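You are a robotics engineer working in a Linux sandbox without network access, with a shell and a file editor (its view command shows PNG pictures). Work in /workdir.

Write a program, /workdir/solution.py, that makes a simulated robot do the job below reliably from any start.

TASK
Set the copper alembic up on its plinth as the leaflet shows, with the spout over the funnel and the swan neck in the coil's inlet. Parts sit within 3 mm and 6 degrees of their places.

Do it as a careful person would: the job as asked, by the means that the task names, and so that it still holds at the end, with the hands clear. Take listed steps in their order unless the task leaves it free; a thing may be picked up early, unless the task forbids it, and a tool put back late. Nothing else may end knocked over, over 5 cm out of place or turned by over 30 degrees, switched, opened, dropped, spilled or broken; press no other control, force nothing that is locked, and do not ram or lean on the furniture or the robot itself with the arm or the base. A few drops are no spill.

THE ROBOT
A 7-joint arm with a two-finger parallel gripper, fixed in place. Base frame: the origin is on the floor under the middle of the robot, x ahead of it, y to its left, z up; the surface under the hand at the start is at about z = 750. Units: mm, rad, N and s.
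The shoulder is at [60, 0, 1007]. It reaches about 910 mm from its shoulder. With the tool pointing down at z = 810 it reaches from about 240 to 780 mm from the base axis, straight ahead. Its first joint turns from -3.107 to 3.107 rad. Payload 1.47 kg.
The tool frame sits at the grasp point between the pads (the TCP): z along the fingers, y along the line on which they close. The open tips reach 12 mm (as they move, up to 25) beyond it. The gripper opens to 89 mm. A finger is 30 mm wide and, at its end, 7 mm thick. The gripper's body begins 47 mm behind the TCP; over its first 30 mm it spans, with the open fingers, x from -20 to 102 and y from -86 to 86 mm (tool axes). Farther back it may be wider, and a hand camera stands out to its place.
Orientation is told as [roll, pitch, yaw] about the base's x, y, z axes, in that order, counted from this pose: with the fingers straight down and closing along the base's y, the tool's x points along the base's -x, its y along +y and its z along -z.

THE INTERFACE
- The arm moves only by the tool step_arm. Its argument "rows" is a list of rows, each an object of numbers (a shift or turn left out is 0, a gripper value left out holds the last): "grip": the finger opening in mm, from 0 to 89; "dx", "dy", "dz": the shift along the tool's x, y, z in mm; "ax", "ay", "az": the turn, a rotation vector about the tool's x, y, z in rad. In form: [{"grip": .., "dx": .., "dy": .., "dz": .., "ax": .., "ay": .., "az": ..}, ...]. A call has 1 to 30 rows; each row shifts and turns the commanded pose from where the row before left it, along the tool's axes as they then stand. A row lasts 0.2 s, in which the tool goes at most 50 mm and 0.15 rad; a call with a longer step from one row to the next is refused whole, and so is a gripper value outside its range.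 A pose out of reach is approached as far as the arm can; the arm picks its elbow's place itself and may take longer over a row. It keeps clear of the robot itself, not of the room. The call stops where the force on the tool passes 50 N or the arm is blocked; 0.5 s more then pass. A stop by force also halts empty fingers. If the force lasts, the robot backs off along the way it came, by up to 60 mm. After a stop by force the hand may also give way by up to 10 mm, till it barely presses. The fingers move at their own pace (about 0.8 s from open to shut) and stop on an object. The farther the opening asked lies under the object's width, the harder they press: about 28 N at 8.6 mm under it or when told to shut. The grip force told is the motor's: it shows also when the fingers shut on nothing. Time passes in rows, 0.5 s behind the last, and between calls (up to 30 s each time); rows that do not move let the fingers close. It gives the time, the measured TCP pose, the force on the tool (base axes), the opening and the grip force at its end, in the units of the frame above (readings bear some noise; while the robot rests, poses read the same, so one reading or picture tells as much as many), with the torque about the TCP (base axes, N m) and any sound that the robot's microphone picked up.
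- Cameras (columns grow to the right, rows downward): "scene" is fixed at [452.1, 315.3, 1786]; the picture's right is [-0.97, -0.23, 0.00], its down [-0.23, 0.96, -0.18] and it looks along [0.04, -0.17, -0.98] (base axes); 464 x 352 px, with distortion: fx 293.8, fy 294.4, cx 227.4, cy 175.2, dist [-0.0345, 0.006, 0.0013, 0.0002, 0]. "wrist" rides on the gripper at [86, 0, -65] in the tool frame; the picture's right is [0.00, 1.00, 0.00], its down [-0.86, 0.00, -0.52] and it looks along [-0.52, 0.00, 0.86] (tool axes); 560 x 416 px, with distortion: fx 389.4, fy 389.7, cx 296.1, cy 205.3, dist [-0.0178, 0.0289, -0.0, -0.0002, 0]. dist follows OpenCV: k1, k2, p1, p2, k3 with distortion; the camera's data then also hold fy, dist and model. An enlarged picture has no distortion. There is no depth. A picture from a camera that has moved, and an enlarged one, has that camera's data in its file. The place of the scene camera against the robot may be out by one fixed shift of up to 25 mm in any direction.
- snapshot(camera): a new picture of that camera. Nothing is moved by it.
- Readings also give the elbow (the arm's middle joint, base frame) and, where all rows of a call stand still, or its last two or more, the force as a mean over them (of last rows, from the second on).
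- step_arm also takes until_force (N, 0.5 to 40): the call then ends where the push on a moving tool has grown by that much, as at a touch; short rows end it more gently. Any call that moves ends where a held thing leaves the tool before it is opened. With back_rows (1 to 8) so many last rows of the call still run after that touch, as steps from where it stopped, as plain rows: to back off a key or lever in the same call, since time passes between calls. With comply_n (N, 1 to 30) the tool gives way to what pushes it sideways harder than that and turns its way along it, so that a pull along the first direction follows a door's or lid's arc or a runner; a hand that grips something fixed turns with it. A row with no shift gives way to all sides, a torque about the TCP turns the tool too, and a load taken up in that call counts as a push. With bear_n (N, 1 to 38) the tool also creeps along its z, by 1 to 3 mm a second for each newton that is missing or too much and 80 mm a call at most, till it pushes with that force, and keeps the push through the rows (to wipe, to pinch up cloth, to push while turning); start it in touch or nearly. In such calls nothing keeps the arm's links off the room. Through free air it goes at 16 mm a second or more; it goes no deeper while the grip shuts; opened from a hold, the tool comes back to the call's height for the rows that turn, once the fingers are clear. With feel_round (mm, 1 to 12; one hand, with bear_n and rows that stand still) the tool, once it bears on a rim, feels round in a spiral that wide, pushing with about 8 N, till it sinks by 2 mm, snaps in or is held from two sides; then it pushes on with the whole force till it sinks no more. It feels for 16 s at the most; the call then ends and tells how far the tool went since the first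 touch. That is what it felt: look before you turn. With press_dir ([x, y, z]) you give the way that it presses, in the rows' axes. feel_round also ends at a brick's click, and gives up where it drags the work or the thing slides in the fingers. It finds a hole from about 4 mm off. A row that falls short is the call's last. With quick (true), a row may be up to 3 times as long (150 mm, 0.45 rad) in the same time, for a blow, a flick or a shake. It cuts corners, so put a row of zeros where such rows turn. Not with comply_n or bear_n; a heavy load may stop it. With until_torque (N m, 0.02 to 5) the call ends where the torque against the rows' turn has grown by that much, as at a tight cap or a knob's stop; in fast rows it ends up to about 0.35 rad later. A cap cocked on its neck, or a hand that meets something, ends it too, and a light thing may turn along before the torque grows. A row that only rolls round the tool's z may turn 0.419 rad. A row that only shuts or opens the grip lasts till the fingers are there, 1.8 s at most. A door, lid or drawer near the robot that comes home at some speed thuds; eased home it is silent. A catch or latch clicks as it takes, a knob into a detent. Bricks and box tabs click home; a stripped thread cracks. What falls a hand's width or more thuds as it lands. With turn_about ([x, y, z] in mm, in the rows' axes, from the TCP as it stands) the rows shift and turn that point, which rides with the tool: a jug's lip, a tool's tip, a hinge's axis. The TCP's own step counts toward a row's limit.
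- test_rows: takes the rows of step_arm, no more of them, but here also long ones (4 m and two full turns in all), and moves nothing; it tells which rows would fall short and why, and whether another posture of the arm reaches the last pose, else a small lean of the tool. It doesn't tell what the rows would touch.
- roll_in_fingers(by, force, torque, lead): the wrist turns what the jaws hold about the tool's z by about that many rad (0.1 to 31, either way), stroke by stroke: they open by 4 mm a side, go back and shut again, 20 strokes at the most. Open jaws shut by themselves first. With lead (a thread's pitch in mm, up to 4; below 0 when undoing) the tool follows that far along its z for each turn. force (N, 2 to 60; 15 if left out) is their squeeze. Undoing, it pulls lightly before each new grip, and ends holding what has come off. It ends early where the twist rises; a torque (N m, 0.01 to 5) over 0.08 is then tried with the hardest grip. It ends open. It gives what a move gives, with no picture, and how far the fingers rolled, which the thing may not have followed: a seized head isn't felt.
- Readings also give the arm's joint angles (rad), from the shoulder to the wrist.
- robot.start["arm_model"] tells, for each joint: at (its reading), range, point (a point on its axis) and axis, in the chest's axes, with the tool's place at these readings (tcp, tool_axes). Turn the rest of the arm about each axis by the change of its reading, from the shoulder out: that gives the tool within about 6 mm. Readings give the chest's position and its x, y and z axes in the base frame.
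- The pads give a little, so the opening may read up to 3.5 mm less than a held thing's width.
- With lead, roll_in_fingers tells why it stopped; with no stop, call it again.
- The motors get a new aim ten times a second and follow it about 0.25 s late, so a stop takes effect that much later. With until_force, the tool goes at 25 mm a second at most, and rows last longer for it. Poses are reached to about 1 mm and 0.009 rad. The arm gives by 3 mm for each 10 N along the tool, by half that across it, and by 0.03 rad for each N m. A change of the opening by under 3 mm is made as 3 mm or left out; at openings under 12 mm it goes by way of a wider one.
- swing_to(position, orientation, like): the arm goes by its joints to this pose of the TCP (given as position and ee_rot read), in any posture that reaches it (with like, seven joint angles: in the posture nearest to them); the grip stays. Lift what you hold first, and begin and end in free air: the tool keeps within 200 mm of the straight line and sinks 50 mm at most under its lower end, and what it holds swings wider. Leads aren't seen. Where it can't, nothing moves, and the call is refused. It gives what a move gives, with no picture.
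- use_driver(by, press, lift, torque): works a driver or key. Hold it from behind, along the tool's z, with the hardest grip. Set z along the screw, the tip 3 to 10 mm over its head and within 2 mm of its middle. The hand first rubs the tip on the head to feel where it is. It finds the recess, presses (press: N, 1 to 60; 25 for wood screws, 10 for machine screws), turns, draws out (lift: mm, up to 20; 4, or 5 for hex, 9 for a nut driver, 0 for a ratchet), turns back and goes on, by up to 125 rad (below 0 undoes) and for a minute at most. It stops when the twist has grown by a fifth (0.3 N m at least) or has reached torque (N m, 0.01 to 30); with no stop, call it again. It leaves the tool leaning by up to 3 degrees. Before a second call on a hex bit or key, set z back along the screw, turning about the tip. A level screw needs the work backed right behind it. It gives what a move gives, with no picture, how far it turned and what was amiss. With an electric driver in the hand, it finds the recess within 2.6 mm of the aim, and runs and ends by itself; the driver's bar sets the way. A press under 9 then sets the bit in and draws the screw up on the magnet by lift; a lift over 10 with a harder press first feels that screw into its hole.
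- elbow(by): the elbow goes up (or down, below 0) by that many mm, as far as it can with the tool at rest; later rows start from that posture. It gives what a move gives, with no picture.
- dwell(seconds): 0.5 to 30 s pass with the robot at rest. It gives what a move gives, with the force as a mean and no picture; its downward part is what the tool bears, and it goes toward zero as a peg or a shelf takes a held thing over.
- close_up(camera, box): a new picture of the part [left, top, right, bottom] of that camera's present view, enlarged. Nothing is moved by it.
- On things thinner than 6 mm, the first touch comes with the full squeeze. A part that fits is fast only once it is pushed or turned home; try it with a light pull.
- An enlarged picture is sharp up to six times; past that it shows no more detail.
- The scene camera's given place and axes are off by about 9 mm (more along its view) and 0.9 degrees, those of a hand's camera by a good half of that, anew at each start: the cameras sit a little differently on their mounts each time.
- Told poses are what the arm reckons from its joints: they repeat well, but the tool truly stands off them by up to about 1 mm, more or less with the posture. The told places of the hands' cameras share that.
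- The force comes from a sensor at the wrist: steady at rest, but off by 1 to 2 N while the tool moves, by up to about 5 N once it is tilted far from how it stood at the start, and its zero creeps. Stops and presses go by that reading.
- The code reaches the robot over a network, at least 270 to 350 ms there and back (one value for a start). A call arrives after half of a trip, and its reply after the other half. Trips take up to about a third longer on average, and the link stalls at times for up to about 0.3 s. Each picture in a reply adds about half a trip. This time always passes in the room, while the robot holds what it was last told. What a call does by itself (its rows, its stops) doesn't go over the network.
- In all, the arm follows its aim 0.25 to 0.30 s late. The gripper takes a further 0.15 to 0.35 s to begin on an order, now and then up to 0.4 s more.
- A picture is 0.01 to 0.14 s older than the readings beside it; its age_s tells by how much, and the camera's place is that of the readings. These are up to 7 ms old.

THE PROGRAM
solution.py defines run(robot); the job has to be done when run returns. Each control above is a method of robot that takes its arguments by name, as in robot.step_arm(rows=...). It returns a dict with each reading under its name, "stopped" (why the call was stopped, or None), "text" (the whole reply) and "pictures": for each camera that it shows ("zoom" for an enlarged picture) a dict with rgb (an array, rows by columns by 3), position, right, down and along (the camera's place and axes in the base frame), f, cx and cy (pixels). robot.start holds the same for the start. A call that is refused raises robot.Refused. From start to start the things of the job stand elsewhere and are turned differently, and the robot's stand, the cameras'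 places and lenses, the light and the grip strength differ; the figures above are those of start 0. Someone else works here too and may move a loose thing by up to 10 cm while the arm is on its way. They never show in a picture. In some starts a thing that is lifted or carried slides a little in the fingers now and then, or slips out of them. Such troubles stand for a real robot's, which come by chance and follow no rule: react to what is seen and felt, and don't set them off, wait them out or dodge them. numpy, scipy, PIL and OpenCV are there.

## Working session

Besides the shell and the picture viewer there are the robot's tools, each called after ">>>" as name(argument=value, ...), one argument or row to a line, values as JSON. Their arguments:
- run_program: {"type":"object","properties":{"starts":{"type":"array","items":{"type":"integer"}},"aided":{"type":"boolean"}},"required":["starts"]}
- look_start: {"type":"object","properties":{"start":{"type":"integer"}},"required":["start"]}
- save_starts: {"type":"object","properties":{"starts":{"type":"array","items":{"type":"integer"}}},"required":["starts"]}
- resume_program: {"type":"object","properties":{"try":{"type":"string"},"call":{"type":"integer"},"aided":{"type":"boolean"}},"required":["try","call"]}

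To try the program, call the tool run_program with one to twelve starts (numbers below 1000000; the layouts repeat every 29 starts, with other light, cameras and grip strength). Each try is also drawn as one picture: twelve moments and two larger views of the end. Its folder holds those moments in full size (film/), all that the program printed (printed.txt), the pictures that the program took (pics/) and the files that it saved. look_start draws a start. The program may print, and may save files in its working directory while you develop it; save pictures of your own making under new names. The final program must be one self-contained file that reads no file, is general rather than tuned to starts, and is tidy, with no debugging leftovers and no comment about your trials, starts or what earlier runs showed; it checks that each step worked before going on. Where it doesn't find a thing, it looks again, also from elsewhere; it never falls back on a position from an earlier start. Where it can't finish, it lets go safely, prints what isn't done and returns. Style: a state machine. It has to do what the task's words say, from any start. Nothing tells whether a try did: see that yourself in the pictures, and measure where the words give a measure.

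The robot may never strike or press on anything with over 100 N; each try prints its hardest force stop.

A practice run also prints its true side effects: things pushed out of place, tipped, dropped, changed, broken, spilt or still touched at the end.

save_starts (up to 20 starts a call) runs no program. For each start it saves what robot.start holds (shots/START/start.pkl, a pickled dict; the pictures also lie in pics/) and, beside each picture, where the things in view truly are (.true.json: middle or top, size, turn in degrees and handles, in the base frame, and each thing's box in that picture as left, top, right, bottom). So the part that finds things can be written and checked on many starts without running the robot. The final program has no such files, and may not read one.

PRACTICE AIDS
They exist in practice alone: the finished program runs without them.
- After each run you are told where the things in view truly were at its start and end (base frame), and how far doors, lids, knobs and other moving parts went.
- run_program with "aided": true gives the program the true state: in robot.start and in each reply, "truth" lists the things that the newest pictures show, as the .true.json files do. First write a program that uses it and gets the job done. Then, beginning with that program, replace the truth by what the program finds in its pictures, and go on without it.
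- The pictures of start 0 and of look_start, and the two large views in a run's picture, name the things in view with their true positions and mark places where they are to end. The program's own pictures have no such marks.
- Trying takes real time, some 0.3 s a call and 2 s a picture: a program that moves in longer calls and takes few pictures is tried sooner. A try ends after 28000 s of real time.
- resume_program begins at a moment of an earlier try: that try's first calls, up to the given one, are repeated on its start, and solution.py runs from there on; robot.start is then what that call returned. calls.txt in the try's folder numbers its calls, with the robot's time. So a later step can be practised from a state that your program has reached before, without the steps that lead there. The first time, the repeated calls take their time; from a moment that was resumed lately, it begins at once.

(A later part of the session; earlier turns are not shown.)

View /workdir/view/a.png

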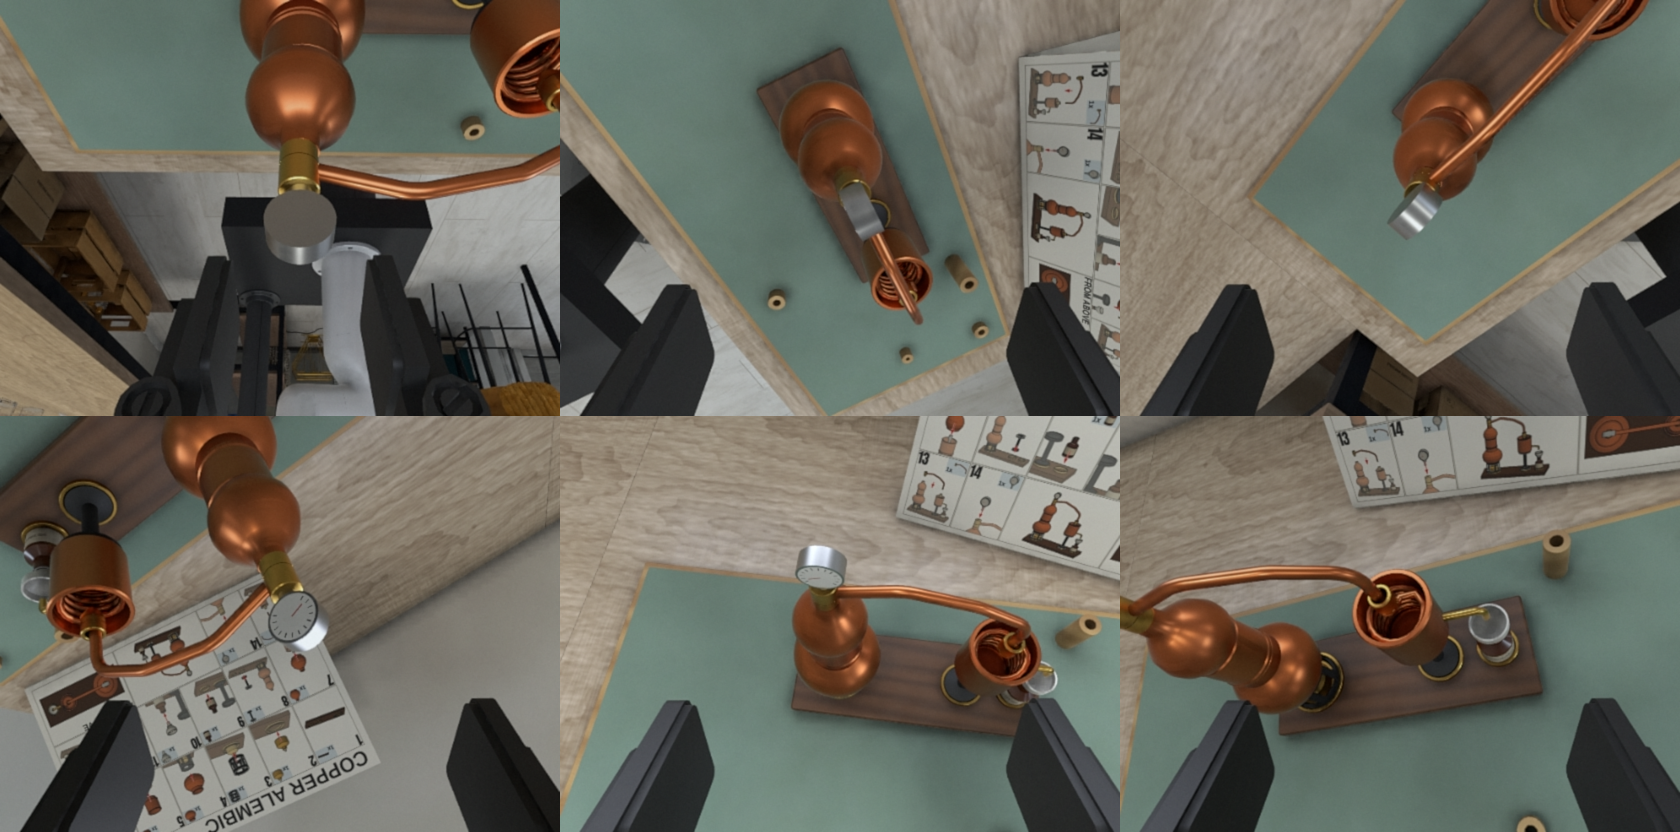

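```bash
cd /workdir && cat src/c_kit.py src/e_robot.py src/f_space.py
```

```text
# ------------------------------------------------------------------- the kit
# A part's frame has its origin in the middle of its foot and z up its axis.
# The plinth's frame lies in its top: x runs from the still towards the phial,
# y away from the front. All sizes are those of the kit itself.

COPPER, BRASS, IRON, STEEL, AMBER, WALNUT, BEECH, PAPER, MAT, TABLE = range(10)
MAT_Z, TABLE_Z = -14.0, -23.0
STILL_X, COOLER_X, PHIAL_X = -90.0, 50.0, 108.0
ROUND = 24


def hoop(inner, outer, low, high):
    return [(inner, low), (outer, low), (outer, high), (inner, high)]


def holder(x, y, bore, radius, height):
    return Lathe([(0, 0), (radius, 0), (radius, height), (bore, height), (bore, 1), (0, 1)],
                 BEECH, shift(x, y, MAT_Z))


WORM = np.array([*(21.56 * heading(k * np.pi / 8) + (6.15 + 0.471 * k) * Z for k in range(81)),
                 (18.8, 9, 42.9), (7.4, 8.7, 48.8), (0.8, 1, 48.2), (0, 0, 52)])
SPOKE = Tube(WORM[81:83], 1.5, COPPER).skin(1.0)
SPOUT = Shape(Tube([(27, 0, 21.8), (52, 0, 20), (56, 0, 18.5), (58, 0, 14), (58, 0, 5)], 2.75, BRASS))
DIAL = shift(0, 0, 31) @ turn(np.pi / 2 * X)
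RINGS = Shape(*(Lathe(hoop(bore, bore + 2.8, 0, height), BRASS, shift(x, 0, 0)) for x, bore, height in (
    (STILL_X, 20.8, 4.9), (STILL_X, 29.7, 5.85), (COOLER_X, 20.8, 5.85), (PHIAL_X, 16.75, 5.8))), grain=2.0)
PLINTH = Shape(Box((-139.6, -49.6, MAT_Z + 1), (139.6, 49.6, -1), WALNUT), *RINGS.solids)
HOLDERS = Shape(holder(104.5, -160, 5.0, 11, 15.7), holder(300, -45, 2.95, 9, 15.7),
                holder(180, 75, 6.5, 12, 55.8), holder(320, 75, 5.5, 11.5, 11.6))
BOARD = Shape(Box((-370, -215, TABLE_Z), (370, 120, MAT_Z), BEECH), grain=40.0)
MAT_SHEET = Shape(Box((-361.5, -206.5, MAT_Z - 0.1), (361.5, 111.5, MAT_Z), MAT), grain=40.0)
LEAFLET = Shape(Box((-210, -1, 0), (210, 1, 323), PAPER, turn(-0.61 * X)),
                Box((-211, 0, 0), (211, 191, 1), PAPER), grain=12.0)
BENCH = Shape(Box((-640, -600, TABLE_Z), (-435, -127, 132)), grain=10.0)

# The room that is kept clear till the loose parts and the leaflet have been found.
UNSEEN = Shape(Box((-450, -300, 0), (450, 300, 75)),
               Box((-150, 0, 0), (450, 1, 340), frame=shift(0, 125, TABLE_Z) @ turn(-0.6 * X)), grain=30.0)


@dataclass
class Grip:
    """Where the pads take a part: a line of contact and the width across it.

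    The pads can close from as many sides as are given, counted from across. Spare grips serve when others fail.
    """
    middle: tuple
    half: float
    width: float
    line: tuple = (0, 0, 1)
    across: tuple = (0, 1, 0)
    sides: int = ROUND
    cost: float = 0.0
    spare: bool = False


@dataclass
class Part:
    """A part and its seat on the plinth.

    sink is how deep it fits into what bears it, and covers how much of the
    way down before that leads over another part. It looks the same at folds
    even turns about its axis. holder lists its seats in its holder on the
    board; stands tells whether it stands safely without one. A faint part
    mirrors what is round it, so that its edges show less. play tells how far
    it turns in the fingers unawares, about the tool's axes.
    """
    name: str
    shape: Shape
    grips: list
    seat: np.ndarray
    sink: float
    bearers: tuple = ()
    covers: float = 0.0
    folds: int = ROUND
    flat: bool = False
    stands: bool = True
    faint: bool = False
    play: tuple = (0, 0, 0)
    holder: np.ndarray = ()

    def alike(self, place):
        """The poses in which the part looks just as it does in this one."""
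        return place @ spins(self.folds)

    @property
    def colours(self):
        colours = {solid.colour for solid in self.shape.solids}
        return sorted(colours | {PAPER} if AMBER in colours else colours)


PARTS = {part.name: part for part in (
    Part("burner", Shape(Lathe(
        [(0, 0), (18.3, 0), (19.9, 1.3), (19.9, 20), (7, 27), (7, 34), (3, 34), (2.5, 41), (0, 41)], BRASS)),
        [Grip((0, 0, 13.5), 6.5, 40)], shift(STILL_X, 0, 0), 5),
    Part("stove ring", Shape(
        Lathe([(25.9, 0), (28.2, 0), (28.95, 0.9), (28.95, 11.9), (25.9, 11.9)], IRON),
        Lathe(hoop(25.9, 28.95, 40.25, 51.7), IRON),
        *(Box((26.25, -4, 12), (28.75, 4, 40), IRON, turned) for turned in spins(6))),
        [Grip((0, 0, 46), 6, 58)], shift(STILL_X, 0, 0), 6, covers=35, folds=6),
    Part("boiler", Shape(Lathe(
        [(0, 0), (23.8, 0), (25.4, 1.3), (25.4, 4.9), (32.7, 4.9), (39.8, 12.7), (42.5, 24), (41.1, 36.4),
         (33.1, 46.8), (23.95, 53.1), (23.95, 65), (24.95, 66), (23.95, 67), (21.3, 67), (21.3, 52), (0, 52)],
        COPPER)),
        [Grip((0, 0, 61), 6, 49), Grip((0, 0, 2.6), 2.3, 51, spare=True)], shift(STILL_X, 0, 47), 5, ("stove ring",)),
    Part("column", Shape(Lathe(
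        [(18.3, 0), (20.2, 0), (20.2, 7.7), (24.97, 7.7), (24.97, 10.5), (23.97, 11.6), (23.97, 46),
         (24.97, 46.9), (23.97, 47.9), (21.3, 47.9), (21.3, 10), (18.3, 10)], COPPER)),
        [Grip((0, 0, 37), 11, 49)], shift(STILL_X, 0, 106), 8, ("boiler",)),
    Part("sieve", Shape(Lathe(
        [(0, 0), (19.6, 0), (20.65, 1.2), (20.65, 2.95), (2.95, 2.95), (2.95, 42), (6, 42), (6, 53), (4, 55),
         (0, 55)], STEEL)),
        [Grip((0, 0, 47.5), 5.5, 12), Grip((0, 0, 27), 12, 5.9, spare=True)], shift(STILL_X, 0, 116), 38, ("column",),
        faint=True),
    Part("helmet", Shape(Lathe(
        [(17, 0), (19.8, 0), (20.7, 1), (20.7, 6.8), (23.9, 6.8), (27.9, 14.3), (28.95, 23.3), (25, 34.8),
         (15.85, 44), (9.45, 51), (9, 60), (6.05, 60), (6.05, 42), (17, 25)], COPPER)),
        [Grip((0, 0, 56), 4, 18, cost=0.3), Grip((0, 0, 22), 6, 57)], shift(STILL_X, 0, 146), 8, ("column",),
        covers=17),
    Part("pedestal", Shape(Lathe(
        [(0, 0), (19, 0), (19.9, 1), (19.9, 7), (6.85, 13), (6.85, 72), (24.85, 78), (24.85, 85.7),
         (20.6, 85.7), (20.6, 81), (0, 81)], IRON)),
        [Grip((0, 0, 82), 4, 50), Grip((0, 0, 50), 15, 14, cost=0.3)], shift(COOLER_X, 0, 0), 6),
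    Part("phial", Shape(Lathe(
        [(0, 0), (14.4, 0), (16, 1.3), (16, 32), (8.47, 37.8), (8.47, 51.5), (8, 52), (5.3, 52), (5.3, 35),
         (0, 35)], AMBER, stripes=[(16, 8.8), (16, 27.9)])),
        [Grip((0, 0, 24), 8, 32), Grip((0, 0, 45.5), 6, 17, cost=0.2)], shift(PHIAL_X, 0, 0), 6),
    Part("funnel", Shape(Lathe(
        [(0, 0), (3, 0), (4.48, 2.2), (4.48, 12), (8, 12), (8, 14), (7, 14), (16, 26), (16, 34), (14.4, 34),
         (14.4, 27), (4, 14.5), (0, 14.5)], STEEL)),
        [Grip((0, 0, 30), 4, 32), Grip((0, 0, 7), 5, 9, spare=True)], shift(PHIAL_X, 0, 40), 12, ("phial",),
        stands=False, faint=True, holder=[shift(104.5, -160, MAT_Z + 4)]),
    Part("bucket", Shape(
        Lathe([(0, 0), (18.8, 0), (20.1, 1), (20.1, 5.1), (27.85, 5.1), (27.85, 60.2), (28.75, 61), (27.85, 62),
               (25.2, 62), (25.2, 8), (0, 8)], COPPER),
        *SPOUT.solids),
        [Grip((0, 0, 51), 11, 56, across=heading(np.pi / 12), sides=12), Grip((0, 0, 51), 11, 56, spare=True),
         Grip((0, 0, 17), 11, 56, spare=True)], shift(COOLER_X, 0, 81), 5, ("pedestal",), folds=1),
    Part("coil", Shape(
        Lathe([(18.3, 0), (23.1, 0), (24.3, 0.9), (24.3, 3), (18.3, 3)], COPPER),
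        Lathe([(0, 51.4), (4.2, 51.4), (7.96, 58.5), (7.96, 73.5), (7.4, 74), (5.5, 74), (5.5, 62), (0, 62)],
              BRASS),
        Tube(WORM, 2.85, COPPER)),
        [Grip((0, 0, 67), 7, 16, across=heading(np.pi / 8), sides=8), Grip((0, 0, 67), 7, 16, spare=True),
         Grip((0, 0, 22), 20, 48.6, spare=True)], shift(COOLER_X, 0, 89), 54, ("bucket",), folds=1, faint=True),
    Part("swan neck", Shape(
        Lathe([(0, 46), (4, 46), (5.4, 48), (5.4, 56), (9, 56), (9, 79.8), (3.4, 79.8), (3.4, 65), (0, 65)], BRASS),
        Tube([(8, 0, 68), (50, 0, 79.7), (100, 0, 68), (132.3, 0, 49), (140, 0, 36.6), (140, 0, 0)], 3.8, COPPER)),
        [Grip((75, 0, 73.85), 14, 7.6, line=(50, 0, -11.7)),
         Grip((31, 0, 74.4), 12, 7.6, line=(42, 0, 11.7), spare=True),
         Grip((116, 0, 58.6), 14, 7.6, line=(32.3, 0, -19), spare=True), Grip((140, 0, 17), 15, 7.6, spare=True)],
        shift(STILL_X, 0, 150), 13, ("helmet", "coil"),
        folds=1, flat=True, stands=False, play=(0.03, 0.05, 0.03), holder=shift(180, 75, MAT_Z) @ spins(18, -Z)[:6]),
    Part("thermometer", Shape(
        Lathe([(0, 0), (1.4, 0), (2.48, 1.9), (2.48, 13), (5, 13), (5, 19), (0, 19)], STEEL),
        Lathe([(0, -6), (13.96, -6), (13.96, 6), (13, 6), (13, 6.3), (0, 6.3)], STEEL, DIAL)),
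        [Grip((0, 0, 31), 6, 28, line=Y, across=X, sides=2), Grip((0, 0, 33), 10, 12, sides=2),
         Grip((0, 0, 31), 6, 28, line=Y, across=X, spare=True), Grip((0, 0, 7.5), 5, 5, across=X, sides=2, spare=True)],
        shift(STILL_X, 0, 217), 13, ("swan neck",),
        folds=1, flat=True, stands=False, faint=True, play=(0.04, 0, 0.04),
        holder=shift(300, -45, MAT_Z + 3) @ spins(18)),
)}
# ------------------------------------------------------- the hand and the arm

OPEN = 89.0
TOOL_AT_REST = np.diag([-1.0, 1.0, -1.0])
CAMERA = pose((86, 0, -65), np.array([[0, 1, 0], -unit((0.856, 0, 0.517)), unit((-0.517, 0, 0.856))]).T)
SHOULDER = np.array([60.0, 0.0, 1007.0])
UPPER_ARM, FOREARM, WRIST = (52.5, 293.0), (-77.5, 342.5), (76.0, 246.8)
ARM_RADIUS = 62.0


def fingertip(gap):
    """How far the tips stand beyond the TCP; the fingers swing on 55 mm links."""
    return np.sqrt(55 ** 2 - (gap / 2 - 9) ** 2) - 30


class Hand:
    """The gripper and its camera at one opening, as blocks in the tool's frame."""

    def __init__(self, gap):
        tip, pad = fingertip(gap), gap / 2
        self.blocks = np.array([
            [(-15, pad, tip - 38), (15, pad + 7, tip)],
            [(-15, pad + 4, tip - 38), (15, pad + 13, tip - 19)],
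            [(-18, pad + 3, tip - 58), (18, pad + 24, tip - 34)],
            [(-19, pad - 8, -80), (19, pad + 41, tip - 50)],
            [(-21, -52, -80), (21, 52, -47)],
            [(-50, -55, -160), (45, 55, -77)],
            [(66, -22, -100), (108, 22, -46)],
            [(30, -14, -150), (95, 14, -70)]], np.float32)
        grown = self.blocks + np.outer(np.arange(len(self.blocks)) > 2, (-3, 3))[..., None]
        corners = grown[:, list(itertools.product((0, 1), repeat=3)), np.arange(3)].reshape(-1, 3)
        self.corners = np.r_[corners, corners * (1, -1, 1)]
        self.fingers = np.r_[self.blocks[:4], self.blocks[:4, ::-1] * (1, -1, 1)]
        self.fingers = np.stack([self.fingers.min(1) - 1.0, self.fingers.max(1) + 1.0])

    def hides(self, points, eye):
        """Which points lie behind the fingers, seen from the eye."""
        crossings = (self.fingers[:, :, None] - eye) / (points - eye + 1e-9)
        return (crossings.min(0).max(-1) < np.minimum(crossings.max(0).min(-1), 1)).any(0)

    def room(self, points):
        """The distance to the nearest of some points, up to 40 mm."""
        x, y, z = points.T
        near = (z > -200) & (z < 65) & (x > -90) & (x < 150) & (np.abs(y) < 125)
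        points = np.array([x[near], np.abs(y[near]), z[near]], np.float32)[:, None]
        out = np.maximum(self.blocks[:, 0].T[..., None] - points, points - self.blocks[:, 1].T[..., None])
        return float(np.sqrt((np.maximum(out, 0) ** 2).sum(0).min(initial=1600)))


@cache
def hand(gap):
    return Hand(gap)


def solve_arm(tools):
    """Joint angles with the elbow up for tool poses, the room left to the limits, and the arm's joints."""
    tools = np.asarray(tools).reshape(-1, 4, 4)
    along, place = tools[:, :3, 2], tools[:, :3, 3] - SHOULDER
    upper, fore = np.hypot(*UPPER_ARM), np.hypot(*FOREARM)
    forearm = unit(unit(place * (1, 1, 0)) - 0.3 * Z)
    for _ in range(25):
        hinge = unit(np.cross(forearm, along))
        inward = np.cross(hinge, along)
        wrist = place - WRIST[1] * along + WRIST[0] * inward
        span, outward = np.linalg.norm(wrist, axis=1), unit(wrist * (1, 1, 0))
        bend = np.arccos(np.clip((span ** 2 - upper ** 2 - fore ** 2) / (2 * upper * fore), -1, 1))
        lean = np.arccos(wrist[:, 2] / span) - np.arctan2(fore * np.sin(bend), upper + fore * np.cos(bend))
        pitch = lean + bend - np.arctan2(*FOREARM)
        before = forearm
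        forearm = unit(0.3 * forearm + np.sin(pitch)[:, None] * outward + np.cos(pitch)[:, None] * Z)
    level = np.cross(Z, outward)
    shoulder = lean - np.arctan2(*UPPER_ARM)

    def dot(a, b):
        return (a * b).sum(1)

    joints = np.c_[np.arctan2(outward[:, 1], outward[:, 0]), shoulder, 0 * span, pitch - shoulder,
                   np.arctan2(-dot(hinge, np.cross(level, forearm)), dot(hinge, level)),
                   np.arccos(np.clip(dot(forearm, along), -1, 1)),
                   np.arctan2(-dot(tools[:, :3, 0], hinge), -dot(tools[:, :3, 0], inward))]
    room = np.min([(upper + fore - 6 - span) / 60, 3.0 - joints[:, 3], 1.9 - np.abs(joints[:, 4]),
                   joints[:, 5] - 0.3, 2.8 - joints[:, 5], 2.85 - np.abs(joints[:, 6]),
                   (np.hypot(*wrist[:, :2].T) - 130) / 100, 1 - 200 * np.linalg.norm(forearm - before, axis=1)],
                  axis=0)
    elbow = upper * (np.sin(lean)[:, None] * outward + np.cos(lean)[:, None] * Z)
    return joints, room, SHOULDER + np.stack([elbow, wrist, place - WRIST[1] * along, place - 170 * along], 1)


def tool_at(joints):
    """The tool's pose at joint angles."""
    swivel, shoulder, swerve, elbow, roll, pitch, twist = joints
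    upper_arm = turn(swivel * Z) @ turn(shoulder * Y) @ turn(swerve * Z) @ shift(UPPER_ARM[0], 0, UPPER_ARM[1])
    forearm = turn(elbow * Y) @ shift(FOREARM[0], 0, FOREARM[1]) @ turn(roll * Z)
    wrist = turn(pitch * Y) @ shift(-WRIST[0], 0, WRIST[1]) @ turn((twist + np.pi) * Z)
    return pose(SHOULDER) @ upper_arm @ forearm @ wrist


def tool_of(reading):
    return pose(reading["position"], Rotation.from_euler("xyz", reading["ee_rot"]).as_matrix() @ TOOL_AT_REST)


def rows_along(poses):
    """The step_arm rows that lead through a chain of tool poses."""
    rows = []
    for a, b in itertools.pairwise(poses):
        step = inverse(a) @ b
        numbers = np.r_[step[:3, 3], turn_between(np.eye(4), step)]
        rows.append(dict(zip(("dx", "dy", "dz", "ax", "ay", "az"), map(float, numbers))))
    return rows
# ------------------------------------------------------- room and free routes

TRAVEL_ROOM, LEAST_ROOM = 22.0, 7.0
WELL_INSIDE = (-335, -150, -np.inf), (330, np.inf, np.inf)


def sweep(start, end):
    """Tool poses along a straight line between two sets of joint angles."""
    count = 2 + int(np.abs(end - start) @ (70, 70, 50, 50, 25, 25, 10))
    return [tool_at(joints) for joints in np.linspace(start, end, count)]


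def strides(poses, shift_unit, turn_unit):
    """The way along a chain of poses, counted in shifts or turns, whichever is more."""
    poses = np.array(poses)
    shifts = np.linalg.norm(np.diff(poses[:, :3, 3], axis=0), axis=1)
    turns = np.linalg.norm(np.diff(poses[:, :3, :3], axis=0), axis=(1, 2)) / np.sqrt(2)
    return np.r_[0, np.cumsum(np.maximum(shifts / shift_unit, turns / turn_unit) + 1e-9)]


def within(points, centre, radius):
    away = points - centre
    return points[np.einsum("ij,ij->i", away, away) < radius ** 2]


class Space:
    """The room that the table, the bench beside it, the board and the given (shape, pose) pairs leave."""

    def __init__(self, board, things):
        self.board, self.things = board, [*things, (BENCH, board)]
        self.rim = apply(board, BOARD.edges(1000 * Z, 2.5)[:, :3])
        self.cloud = np.vstack([self.rim, *(apply(place, shape.skin) for shape, place in self.things)])
        self.tall = self.cloud[self.cloud[:, 2] > board[2, 3] + 15][::5]

    def around(self, centre):
        """The same room, known more finely close to a point and not at all beyond the hand's span."""
        local = copy.copy(self)
        fine = np.vstack([self.rim, *(apply(place, shape.fine_skin) for shape, place in self.things)])
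        local.cloud = np.r_[within(fine, centre, 55), within(self.cloud, centre, 120),
                            within(self.cloud[::3], centre, 280)]
        return local

    def above_ground(self, points):
        local = apply(inverse(self.board), points)
        return np.minimum(BOARD.distance(local), local[..., 2] - TABLE_Z)

    def inward(self, points):
        """The shortest level shifts that bring points well inside the table's edges."""
        local = apply(inverse(self.board), points)
        return (np.clip(local, *WELL_INSIDE) - local) @ self.board[:3, :3].T

    def over_plinth(self, points):
        """Whether what falls from points may land on the plinth or on what stands there."""
        return (np.abs(apply(inverse(self.board), points)[..., :2]) < (190, 100)).all(-1)

    def hazard(self, points):
        """How much harm a load would come to if it fell from points."""
        heights = np.asarray(points)[..., 2] - self.board[2, 3]
        return np.linalg.norm(self.inward(points), axis=-1) / 12 + (1 + heights / 60) * self.over_plinth(points)

    def hand_room(self, tool, gap):
        return hand(gap).room(apply(inverse(tool), self.cloud))

    def line_room(self, start, end):
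        share = np.clip((self.tall - start) @ (end - start) / ((end - start) @ (end - start)), 0, 1)
        return np.linalg.norm(self.tall - start - share[:, None] * (end - start), axis=1).min(initial=200)

    def arm_room(self, links):
        return min(self.above_ground(links).min(), *map(self.line_room, links, links[1:])) - ARM_RADIUS

    def load_room(self, shape, place):
        points = within(self.cloud, apply(place, shape.middle), shape.radius + 50)
        return min(shape.distance(apply(inverse(place), points)).min(initial=50),
                   self.above_ground(apply(place, shape.skin)).min())

    def room(self, tool, gap, load=None, links=None):
        """The least clearance of the robot and its load, a (shape, pose in the tool's frame) pair."""
        return min(self.hand_room(tool, gap), self.above_ground(apply(tool, hand(gap).corners)).min(),
                   self.arm_room(solve_arm(tool)[2][0] if links is None else links),
                   self.load_room(load[0], tool @ load[1]) if load else np.inf)

    def lift(self, tool, gap, load, height):
        """Tool poses that lift a load and, as far as there is room, draw it in from the table's edge."""
        foot, top = raised(tool, height - 20), raised(tool, height)
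        inward = self.inward(apply(tool @ load[1], load[0].middle))
        least = min(LEAST_ROOM, self.room(foot, gap, load) - 1)
        for share, more, angle in itertools.product((1, 0.6), (0, 25), (0, -0.45, 0.45, -0.8, 0.8)):
            end = pose(share / np.cos(angle) * apply(turn(angle * Z), inward) + more * Z) @ top
            if solve_arm(end)[1][0] > 0.03 and all(self.room(blend(foot, end, at), gap, load) > least + 5 * at
                                                   for at in np.linspace(0.1, 1, 10)):
                return [tool, foot, end]
        return [tool, top]

    def route(self, posture, goal, gap, load=None):
        """A short and roomy chain of joint sweeps to a tool pose, low if a load rides along; empty if there is none."""
        ends = [(tool[:3, 3], self.room(tool, gap, load) - 2) for tool in (tool_at(posture), goal)]

        def length(a, b):
            leg = legs[a, b] = sweep(stops[a], stops[b])
            way, links, at, lack = strides(leg, 1, 1 / 170), solve_arm(leg)[2], 0, 0
            while at < way[-1]:
                k = np.searchsorted(way, at)
                need = min(TRAVEL_ROOM, *(room + 0.25 * np.linalg.norm(leg[k][:3, 3] - end) for end, room in ends))
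                room = self.room(leg[k], gap, load, links[k])
                if room < min(need, LEAST_ROOM):
                    return np.inf
                lack = max(lack, need - room)
                at += max(room - 0.5 * need, 0.5 * LEAST_ROOM)
            hazard = self.hazard([apply(tool @ load[1], load[0].middle) for tool in leg]).mean() if load else 0
            return lengths[a, b] + 100 * lack + hazard * way[-1]

        stops, legs = waypoints(posture, goal), {}
        places = np.array([tool_at(joints)[:3, 3] for joints in stops])
        lengths = (40 + np.linalg.norm(places - places[:, None], axis=-1)
                   + (110 if load else 50) * np.linalg.norm(stops - stops[:, None], axis=-1))
        if load:
            heights = np.maximum(0, places[:, 2] - self.board[2, 3] - 50)
            lengths *= 1 + (heights + heights[:, None]) / 200
        return [legs[pair] for pair in shortest_way(lengths, length)]


def shortest_way(lengths, measure):
    """The pairs of nodes on the shortest way from node 0 to node 1; none if there is no way.

    lengths holds lower bounds, and measure(a, b) gives a true length.
    """
    measured = set()
    while True:
        before, chain = dijkstra(lengths, indices=0, return_predecessors=True)[1], [1]
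        while chain[0] > 0:
            chain.insert(0, before[chain[0]])
        pairs = list(itertools.pairwise(chain)) if chain[0] == 0 else []
        doubtful = [pair for pair in pairs if pair not in measured]
        if not doubtful:
            return pairs
        measured.add(doubtful[0])
        lengths[doubtful[0]] = measure(*doubtful[0])


def waypoints(posture, goal):
    """A posture, the joint angles of a goal, and then those of raised, lowered and drawn-in poses round the two."""
    start = tool_at(posture)
    ends = solve_arm([start, goal])[0]
    between = tool_at(ends.mean(0))
    stops = [posture, ends[1]]
    for tool, pulls in ((start, (0, 120)), (goal, (0, 120)), (between, (0, 200))):
        inward = -unit(tool[:3, 3] * (1, 1, 0))
        low = min(start[2, 3], goal[2, 3]) - tool[2, 3]
        lifts = [*np.arange(low + 15, -50, 70), 0, 45, 110, 200, 330]
        for lift, pull in itertools.product(lifts, pulls):
            joints, room, _ = solve_arm([pose(lift * Z + (pull + more) * inward) @ tool for more in range(0, 200, 25)])
            if (lift or pull) and room.max() > 0:
                stops.append(joints[np.argmax(room > 0)])
    return np.array(stops)
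```

```bash
cd /workdir && cat src/g_arm.py src/l_skills.py
```

```text
# ------------------------------------------------------------------ the robot


class Setback(Exception):
    """A step did not go as planned."""


class NoWay(Setback):
    """The arm has no free way to a pose."""


class Arm:
    """The robot's controls, with the pose that it was last told and its camera's true seat."""

    def __init__(self, robot):
        self.robot, self.reading = robot, robot.start
        self.aim, self.opening, self.laden = tool_of(robot.start), OPEN, False
        self.mount, self.camera_offsets = np.eye(4), []

    @property
    def gap(self):
        return self.reading["finger_gap"]

    def swing(self, tool):
        """Go by the joints to a pose, in the posture that solve_arm gives."""
        angles = Rotation.from_matrix(tool[:3, :3] @ TOOL_AT_REST).as_euler("xyz")
        self.reading = self.robot.swing_to(position=tool[:3, 3].tolist(), orientation=angles.tolist(),
                                           like=solve_arm(tool)[0][0].tolist())
        self.aim = tool_of(self.reading)

    def step(self, poses, **options):
        """Go through the poses, a row each; tell whether the last one was reached."""
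        rows = rows_along([self.aim, *poses])
        for first in range(0, len(rows), 30):
            self.reading = self.robot.step_arm(rows=rows[first:first + 30], **options)
            if self.reading["stopped"]:
                self.aim = tool_of(self.reading)
                self.laden = self.laden and "left the tool" not in self.reading["stopped"]
                return False
        self.aim = poses[-1]
        return True

    def follow(self, legs, stride=45.0):
        """Run along chains of poses, easing in and out of each."""
        poses = []
        for leg in legs:
            way = strides(leg, stride, 0.135)
            count = int(way[-1]) + 3
            speeds = np.minimum(1, np.minimum(np.arange(count) + 1, np.arange(count, 0, -1)) / 3)
            for at in np.interp(np.cumsum(speeds) / speeds.sum() * way[-1], way, np.arange(len(leg))):
                k = min(int(at), len(leg) - 2)
                poses.append(blend(leg[k], leg[k + 1], at - k))
        if not self.step(poses):
            raise Setback(f"the arm stopped: {self.reading['stopped']}")

    def glide(self, *tools, stride=15.0):
        """Move in straight lines."""
        self.follow(list(itertools.pairwise([self.aim, *tools])), stride)

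    def feel(self, tool, force, stride=1.0):
        """Move slowly to a pose; tell whether something was touched on the way."""
        count = int(np.linalg.norm(tool[:3, 3] - self.aim[:3, 3]) / stride) + 1
        return not self.step([blend(self.aim, tool, (k + 1) / count) for k in range(count)], until_force=force)

    def trim(self, tool):
        """Take up the play that leaves the tool beside a pose."""
        for _ in range(3):
            self.aim = tool_of(self.reading)
            if np.hypot(*(self.aim - tool)[:2, 3]) > 0.35:
                self.step([tool])

    def creep(self, tool, force):
        """Feel along a line in stages, each of which makes up for the drift of the last."""
        start, count = self.aim, int(np.linalg.norm((tool - self.aim)[:3, 3]) / 12) + 1
        for k in range(count):
            if self.feel(blend(start, tool, (k + 1) / count), force):
                return True
            self.aim = tool_of(self.reading)
        return False

    def settle(self):
        """Let the fingers come to rest, and read them anew."""
        self.reading = self.robot.dwell(seconds=1.0)

    def grip(self, opening):
        if opening != self.opening:
            self.opening, self.laden = opening, opening == 0
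            self.reading = self.robot.step_arm(rows=[{"grip": float(opening)}])

    def look(self):
        """A picture from the hand; its camera's place also tells the tool's pose most steadily.

        That place is told with one fixed offset in the base's axes and one in the tool's, which are taken out.
        """
        view, camera = View(self.robot.snapshot(camera="wrist")["pictures"]["wrist"]), tool_of(self.reading) @ CAMERA
        self.camera_offsets.append((np.c_[np.eye(3), camera[:3, :3]], (view.told - camera)[:3, 3]))
        slopes, offsets = map(np.concatenate, zip(*self.camera_offsets))
        view.told[:3, 3] -= slopes[-3:] @ np.linalg.solve(slopes.T @ slopes + 0.02 * np.eye(6), slopes.T @ offsets)
        view.pose, self.aim = view.told @ self.mount, view.told @ inverse(CAMERA)
        view.screens = [(hand(round(self.gap)), inverse(CAMERA @ self.mount))]
        return view


def vantages(target, distance, lean, roll):
    """Reachable tool poses whose camera looks at a point, the nearest to a wish first.

    The fingers lean away from the robot; without a roll the camera is on their far side.
    """
    bearing, wishes = np.arctan2(target[1], target[0]), []
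    for more, aside, twist in itertools.product(np.arange(-4, 7) * 0.15, (0, -0.3, 0.3), (0, -0.4, 0.4, -0.8, 0.8)):
        tool = (turn(bearing * Z) @ turn(aside * X) @ turn((np.pi - lean - more) * Y)
                @ turn((np.pi + roll + twist) * Z))
        wishes.append((abs(more) + abs(aside) + 0.6 * abs(twist),
                       pose(target - apply(tool @ CAMERA, distance * Z)) @ tool))
    tools = np.array([tool for _, tool in sorted(wishes, key=lambda wish: wish[0])])
    return tools[solve_arm(tools)[1] > 0.05]
# --------------------------------------------------------- moving and looking

BACK = shift(0, 0, -BACK_OFF)
PLAIN, SURE, ABSENT = 0.58, 0.52, 0.27  # shares of a part's edges that its pictures show


def least_support(part):
    """The share of a part's edges that close pictures show at the least where it truly is."""
    return 0.3 if part.faint else 0.4


def best_fit(fits):
    """Of some (pose, fit) pairs, the one that the pictures support best."""
    return max(fits, key=lambda found: found[1].support)


class Skills:
    """What the robot knows, and the ways of moving and looking that the states share."""

    def __init__(self, robot):
        self.robot, self.arm = robot, Arm(robot)
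        self.scene = self.mat = None
        self.part = self.transfer = None
        self.grasped, self.clearness = None, 0.0  # the part's pose in the tool's frame, and how well it showed
        self.lost = {}  # the last known points of the parts that have to be searched for
        self.doubtful, self.mirages = set(), []
        self.attempts = Counter()

    def attempt(self, what, limit):
        """Count an attempt; tell whether it is within its limit."""
        self.attempts[what] += 1
        return self.attempts[what] <= limit

    def travel(self, tool, load=None):
        """Go to a pose: by swings of the joints where the hand is empty and they are free, else along rows."""
        arm, space = self.arm, self.scene.space(self.part if load else None)
        if not load and (legs := space.route(np.array(arm.reading["joint angles"]), tool, arm.opening)):
            with suppress(self.robot.Refused):
                for leg in legs:
                    arm.swing(leg[-1])
                return
        legs = space.route(solve_arm(arm.aim)[0][0], tool, self.transfer.width if load else arm.opening, load)
        if not legs:
            raise NoWay("no free way")
        arm.follow(legs)

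    def withdraw(self):
        """Open the hand, draw it back from whatever it is at, and raise it over the loose parts."""
        arm, space = self.arm, self.scene.space()
        if arm.opening == 0 and arm.gap > 3:
            arm.grip(min(OPEN, round(arm.gap) + SLACK))
        for tool in (arm.aim @ BACK, raised(arm.aim @ BACK, max(0, TABLE_HEIGHT + 110 - arm.aim[2, 3]))):
            if space.room(tool, arm.opening) > min(8, space.room(arm.aim, arm.opening)):
                arm.feel(tool, 10, 5)

    def visit(self, target, tools):
        """A list with a picture of a point from the first free one of some tool poses; empty if there is none."""
        space = self.scene.space()

        def free(tool):
            eye = (tool @ CAMERA)[:3, 3]
            return space.room(tool, OPEN) > TRAVEL_ROOM and space.line_room(eye, target + 100 * unit(eye - target)) > 20

        for tool in itertools.islice(filter(free, tools), 3):
            with suppress(NoWay):
                self.travel(tool)
                self.arm.grip(OPEN)
                return [self.arm.look()]
        return []

    def views_of(self, targets, distance, angles=((0.54, 0.0),)):
        """Pictures of some points, each from some (lean, roll) angles."""
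        return [view for target in targets for lean, roll in angles
                for view in self.visit(target, vantages(target, distance, lean, roll))]

    def close_views(self, target):
        """Pictures of a point from two sides, taken from as near as there is room for."""
        views = []
        for distance, roll in itertools.product((200, 260, 330), (1.0, 2.4)):
            if len(views) < 2:
                views += self.views_of([target], distance, ((0.2, -roll), (0.2, roll)))
        return views

    def board_views(self, spots):
        """Wide pictures of some spots, given in the board's frame."""
        return self.views_of([apply(self.scene.board, (*spot, MAT_Z)) for spot in spots], 430)

    def square_on(self, views, frame, cosine):
        """The picture that looks best along a frame's z axis; a new one is added if none does so well enough."""
        def squareness(camera):
            return abs(facing(frame, camera[:3, 3]))

        if max(squareness(view.pose) for view in views) < cosine:
            tools = np.concatenate([vantages(frame[:3, 3], 190, lean, roll)
                                    for lean in (0.2, 1.0) for roll in (-2.4, -1.2, 0, 1.2, 2.4)])
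            tools = sorted(tools, key=lambda tool: -min(np.sqrt(cosine), squareness(tool @ CAMERA)))
            views += self.visit(frame[:3, 3], tools)
        return max(views, key=lambda view: squareness(view.pose))

    def sightings(self, views, parts, strictness=1.0):
        """Look for some parts among all that is known of the others."""
        if not views:
            return []
        scene, survey = self.scene, Survey(views, self.scene.board, self.mat)
        survey.explain(*scene.things()[0], 8)
        survey.explain(RINGS, scene.plinth, 1)
        survey.explain(HOLDERS, scene.board, 0)
        for name in scene.places.keys() - {part.name for part in parts}:
            survey.explain(PARTS[name].shape, scene.places[name])
        return survey.find(parts, strictness, self.mirages)

    def perched(self, part):
        """A list with a sighting of a part that has come down on its seat, true or askew; empty if there is none."""
        def slid(guess):
            scores = sum(edginess(view, part.shape, guess, slides) for view in views)
            return np.max(scores), pose(slides[np.argmax(scores)]) @ guess

        seat, slides = self.scene.seat(part), ground_grid(np.eye(4), (-24, -24), (24.1, 24.1), 1.5, 0).reshape(-1, 3)
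        views = self.views_of([apply(seat, part.shape.middle)], 240, ((0.7, -0.8), (0.7, 0.8)))
        perches = (0, 0), (0, part.sink), (0.2, min(part.sink, 12)), (0.2, part.sink), (0.5, part.sink + 8)
        guesses = [raised(turn(tilt * heading(angle), seat[:3, 3]) @ seat, height) @ spun
                   for tilt, height in perches for angle in np.arange(6 if tilt else 1) * np.pi / 3
                   for spun in spins(6 if part.folds == 1 and not part.flat else 1)]
        guesses = [seat, *(guess for _, guess in sorted(map(slid, guesses), key=lambda found: -found[0])[:10])]
        place, fit = best_fit(self.refit(views, part, guess, (3, 3, 3, 0.12, 0.12, 0.3), (3, 1.8, 1))
                              for guess in guesses)
        shown = fit.support > least_support(part) and self.stands_out(views, part, place) > SURE
        return [Sighting(part, place, fit.support)] if shown else []

    def note(self, sightings):
        for seen in sightings:
            self.scene.places[seen.part.name] = seen.place
            self.lost.pop(seen.part.name, None)
            if seen.doubtful:
                self.doubtful.add(seen.part.name)

    def lose(self, part):
        self.lost[part.name] = self.scene.places.pop(part.name)[:3, 3]
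        print(f"The {part.name} is not where it was.")

    def dismiss(self, part):
        """Give a part's place up as a mistaken one."""
        self.mirages.append(apply(self.scene.places[part.name], part.shape.centroid))
        self.lose(part)

    def refit(self, views, part, guess, leeway, blurs):
        """Fit a part to pictures in which the other things may hide some of it."""
        return fit_pose(views, part.shape, guess, leeway, blurs, others=self.scene.things(part)[1:])

    def stands_out(self, views, part, place):
        """How well pictures show a part by edges that are not those of the things round it."""
        return own_support(views, part.shape, place, self.scene.things(part)[1:])

    def locate(self, views, part, guess):
        """A part's exact pose from close pictures, and its fit."""
        place, fit = best_fit(self.refit(views, part, start, (3, 3, 2, 0.08, 0.08, 0.1), (3, 1.8, 1, 0.6))
                              for start in guess @ spins(18)[:3 if part.name == "stove ring" else 1])
        if part.name == "coil" and fit.support > ABSENT:
            view = self.square_on(views, place @ shift(0, 0, 46), 0.985)
            place, fit = self.refit(views, part, fit_spoke(view, place), (1, 1, 1, 0.03, 0.03, 0.01), (1.5, 0.6))
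            place = fit_spoke(view, place)
        if part.name == "bucket" and fit.support > ABSENT:
            place, fit = self.refit(views, part, fit_spout(views, place), (1, 1, 1, 0.03, 0.03, 0.03), (1.5, 0.6))
        return place, fit

    def faced(self, views, part, place):
        """The thermometer's pose with its face on the side that has the ticks."""
        view = self.square_on(views, place @ DIAL, 0.6)
        places = [self.refit(views, part, turned, (1, 1, 1, 0.04, 0.04, 0.06), (1.5, 0.8, 0.5))[0]
                  for turned in place @ spins(2)]
        ticks = max(tick_contrast(view, fitted @ DIAL) for fitted in places) > 0.003
        return max(places, key=lambda fitted: facing(fitted @ DIAL, view.pose[:3, 3]) * (1 if ticks else -1))

    def check_others(self, views, part):
        """Make sure that the other loose parts in the pictures are still where they were."""
        scene = self.scene
        for other in scene.to_do():
            if other is not part and other.name in scene.places:
                middle = apply(scene.places[other.name], other.shape.middle)
                showing = [view for view in views if view.covers(view.project(middle), 15)
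                           and not view.screened(middle[None], scene.things(other)[3:])[0]]
                if showing:
                    fit = self.refit(showing, other, scene.places[other.name], (2, 2, 1, 0.05, 0.05, 0.05), (2, 1))[1]
                    if fit.length > 60 and fit.support < ABSENT and self.attempt(("missed", other.name), 2):
                        self.lose(other)

    def look_at_load(self, leeway, search=True):
        """Take a picture and find in it how the part sits in the fingers; search: also if it has rolled or slid far."""
        arm, part = self.arm, self.part
        if not self.holding():
            raise Setback(f"the {part.name} has left the fingers")
        view = arm.look()
        riding = copy.copy(view)
        riding.pose = CAMERA @ arm.mount
        others = [(other, inverse(arm.aim) @ place) for other, place in self.scene.things(part)[1:]]
        pads = (fingertip(arm.gap) - 9) * Z

        def fitted(guess, leeway, blurs=(1.2, 0.6, 0.35), spacing=1.5):
            leeway = np.maximum(leeway, (0, 0, 0, *part.play))
            return fit_pose([riding], part.shape, guess, leeway, blurs, spacing, others, pads)

        def ranked(fits):
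            return sorted((found for found in fits if found[1].length > 0.5 * fit.length),
                          key=lambda found: -found[1].support)

        def bettered(fits, margin):
            better = [found for found in ranked(fits) if found[1].support > margin * fit.support]
            return better[0] if better else (self.grasped, fit)

        self.grasped, fit = fitted(self.grasped, leeway, (2.5, 1.2, 0.6, 0.35))
        if search and any(part.play):
            rolls = [turn(roll * unit(part.grips[0].line), part.grips[0].middle) for roll in (-0.25, -0.13, 0.13, 0.25)]
            self.grasped, fit = bettered([fitted(self.grasped @ roll, leeway) for roll in rolls], 1.06)
        if search and fit.support < 0.87 * self.clearness:
            slides = [nudge((x, 0, z, 0, tilt, 0))
                      for x, z, tilt in itertools.product((-7, 0, 7), (-7, 0, 7, 14), (-0.25, 0, 0.25))]
            rough = ranked(fitted(slide @ self.grasped, (5, 0.7, 5, 0.03, 0.15, 0.03), (2.5, 1.2), 3.0)
                           for slide in slides)
            fine = [fitted(place, (1.5, 0.7, 1.5, 0.02, 0.04, 0.02)) for place, _ in rough[:4]]
            self.grasped, fit = bettered(fine, 1.27)
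        if search:
            self.clearness = fit.support
            if fit.support < ABSENT:
                raise Setback(f"the {part.name} cannot be made out in the fingers")
        view.screens.append((part.shape, inverse(riding.pose) @ self.grasped))
        return view

    def holding(self):
        return self.grasped is not None and self.arm.laden and self.arm.gap > max(3, self.transfer.width - 12)

    def has_slid(self):
        """Whether the part sits in the fingers so differently that the way to its target has to be planned anew."""
        slide = self.grasped @ self.transfer.hold
        return np.linalg.norm(slide[:3, 3]) > 4 or np.linalg.norm(turn_between(np.eye(4), slide)) > 0.07

    def reroute(self, resort):
        """Choose where to put the part down, held as it now is."""
        transfer = self.scene.landing(self.part, self.transfer, inverse(self.grasped), resort)
        if transfer is None:
            raise Setback(f"there is nowhere to put the {self.part.name}")
        self.transfer = transfer

    def centre(self, place):
        """Slide a part that has gone home towards the middle of its seat, so that the plays do not add up."""
        away = (self.scene.seat(self.part) - place)[:3, 3] * (1, 1, 0)
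        if self.scene.near_seat(self.part, place) and np.linalg.norm(away) > 3 * PLAY:
            self.arm.trim(pose(unit(away) * min(np.linalg.norm(away), 1.3)) @ self.arm.aim)

    def apparent_target(self, views):
        """The transfer's target, moved to where the pictures show what is to bear the part."""
        scene, part, target = self.scene, self.part, self.transfer.target
        if not self.transfer.goal.sink:
            return target
        if not scene.near_seat(part, target):
            return fit_group(views, [(HOLDERS, scene.board)], target[:3, 3], scene.things(part)[3:])[0] @ target
        scene.register(views, part)
        for bearer in map(PARTS.get, part.bearers):
            scene.places[bearer.name], _ = self.refit(views, bearer, scene.places[bearer.name],
                                                      (0.4, 0.4, 0.15, 0.003, 0.003, 0.003), (0.8, 0.4))
        return scene.borne(part) @ nearest_alike(part, scene.seat(part), target)
```

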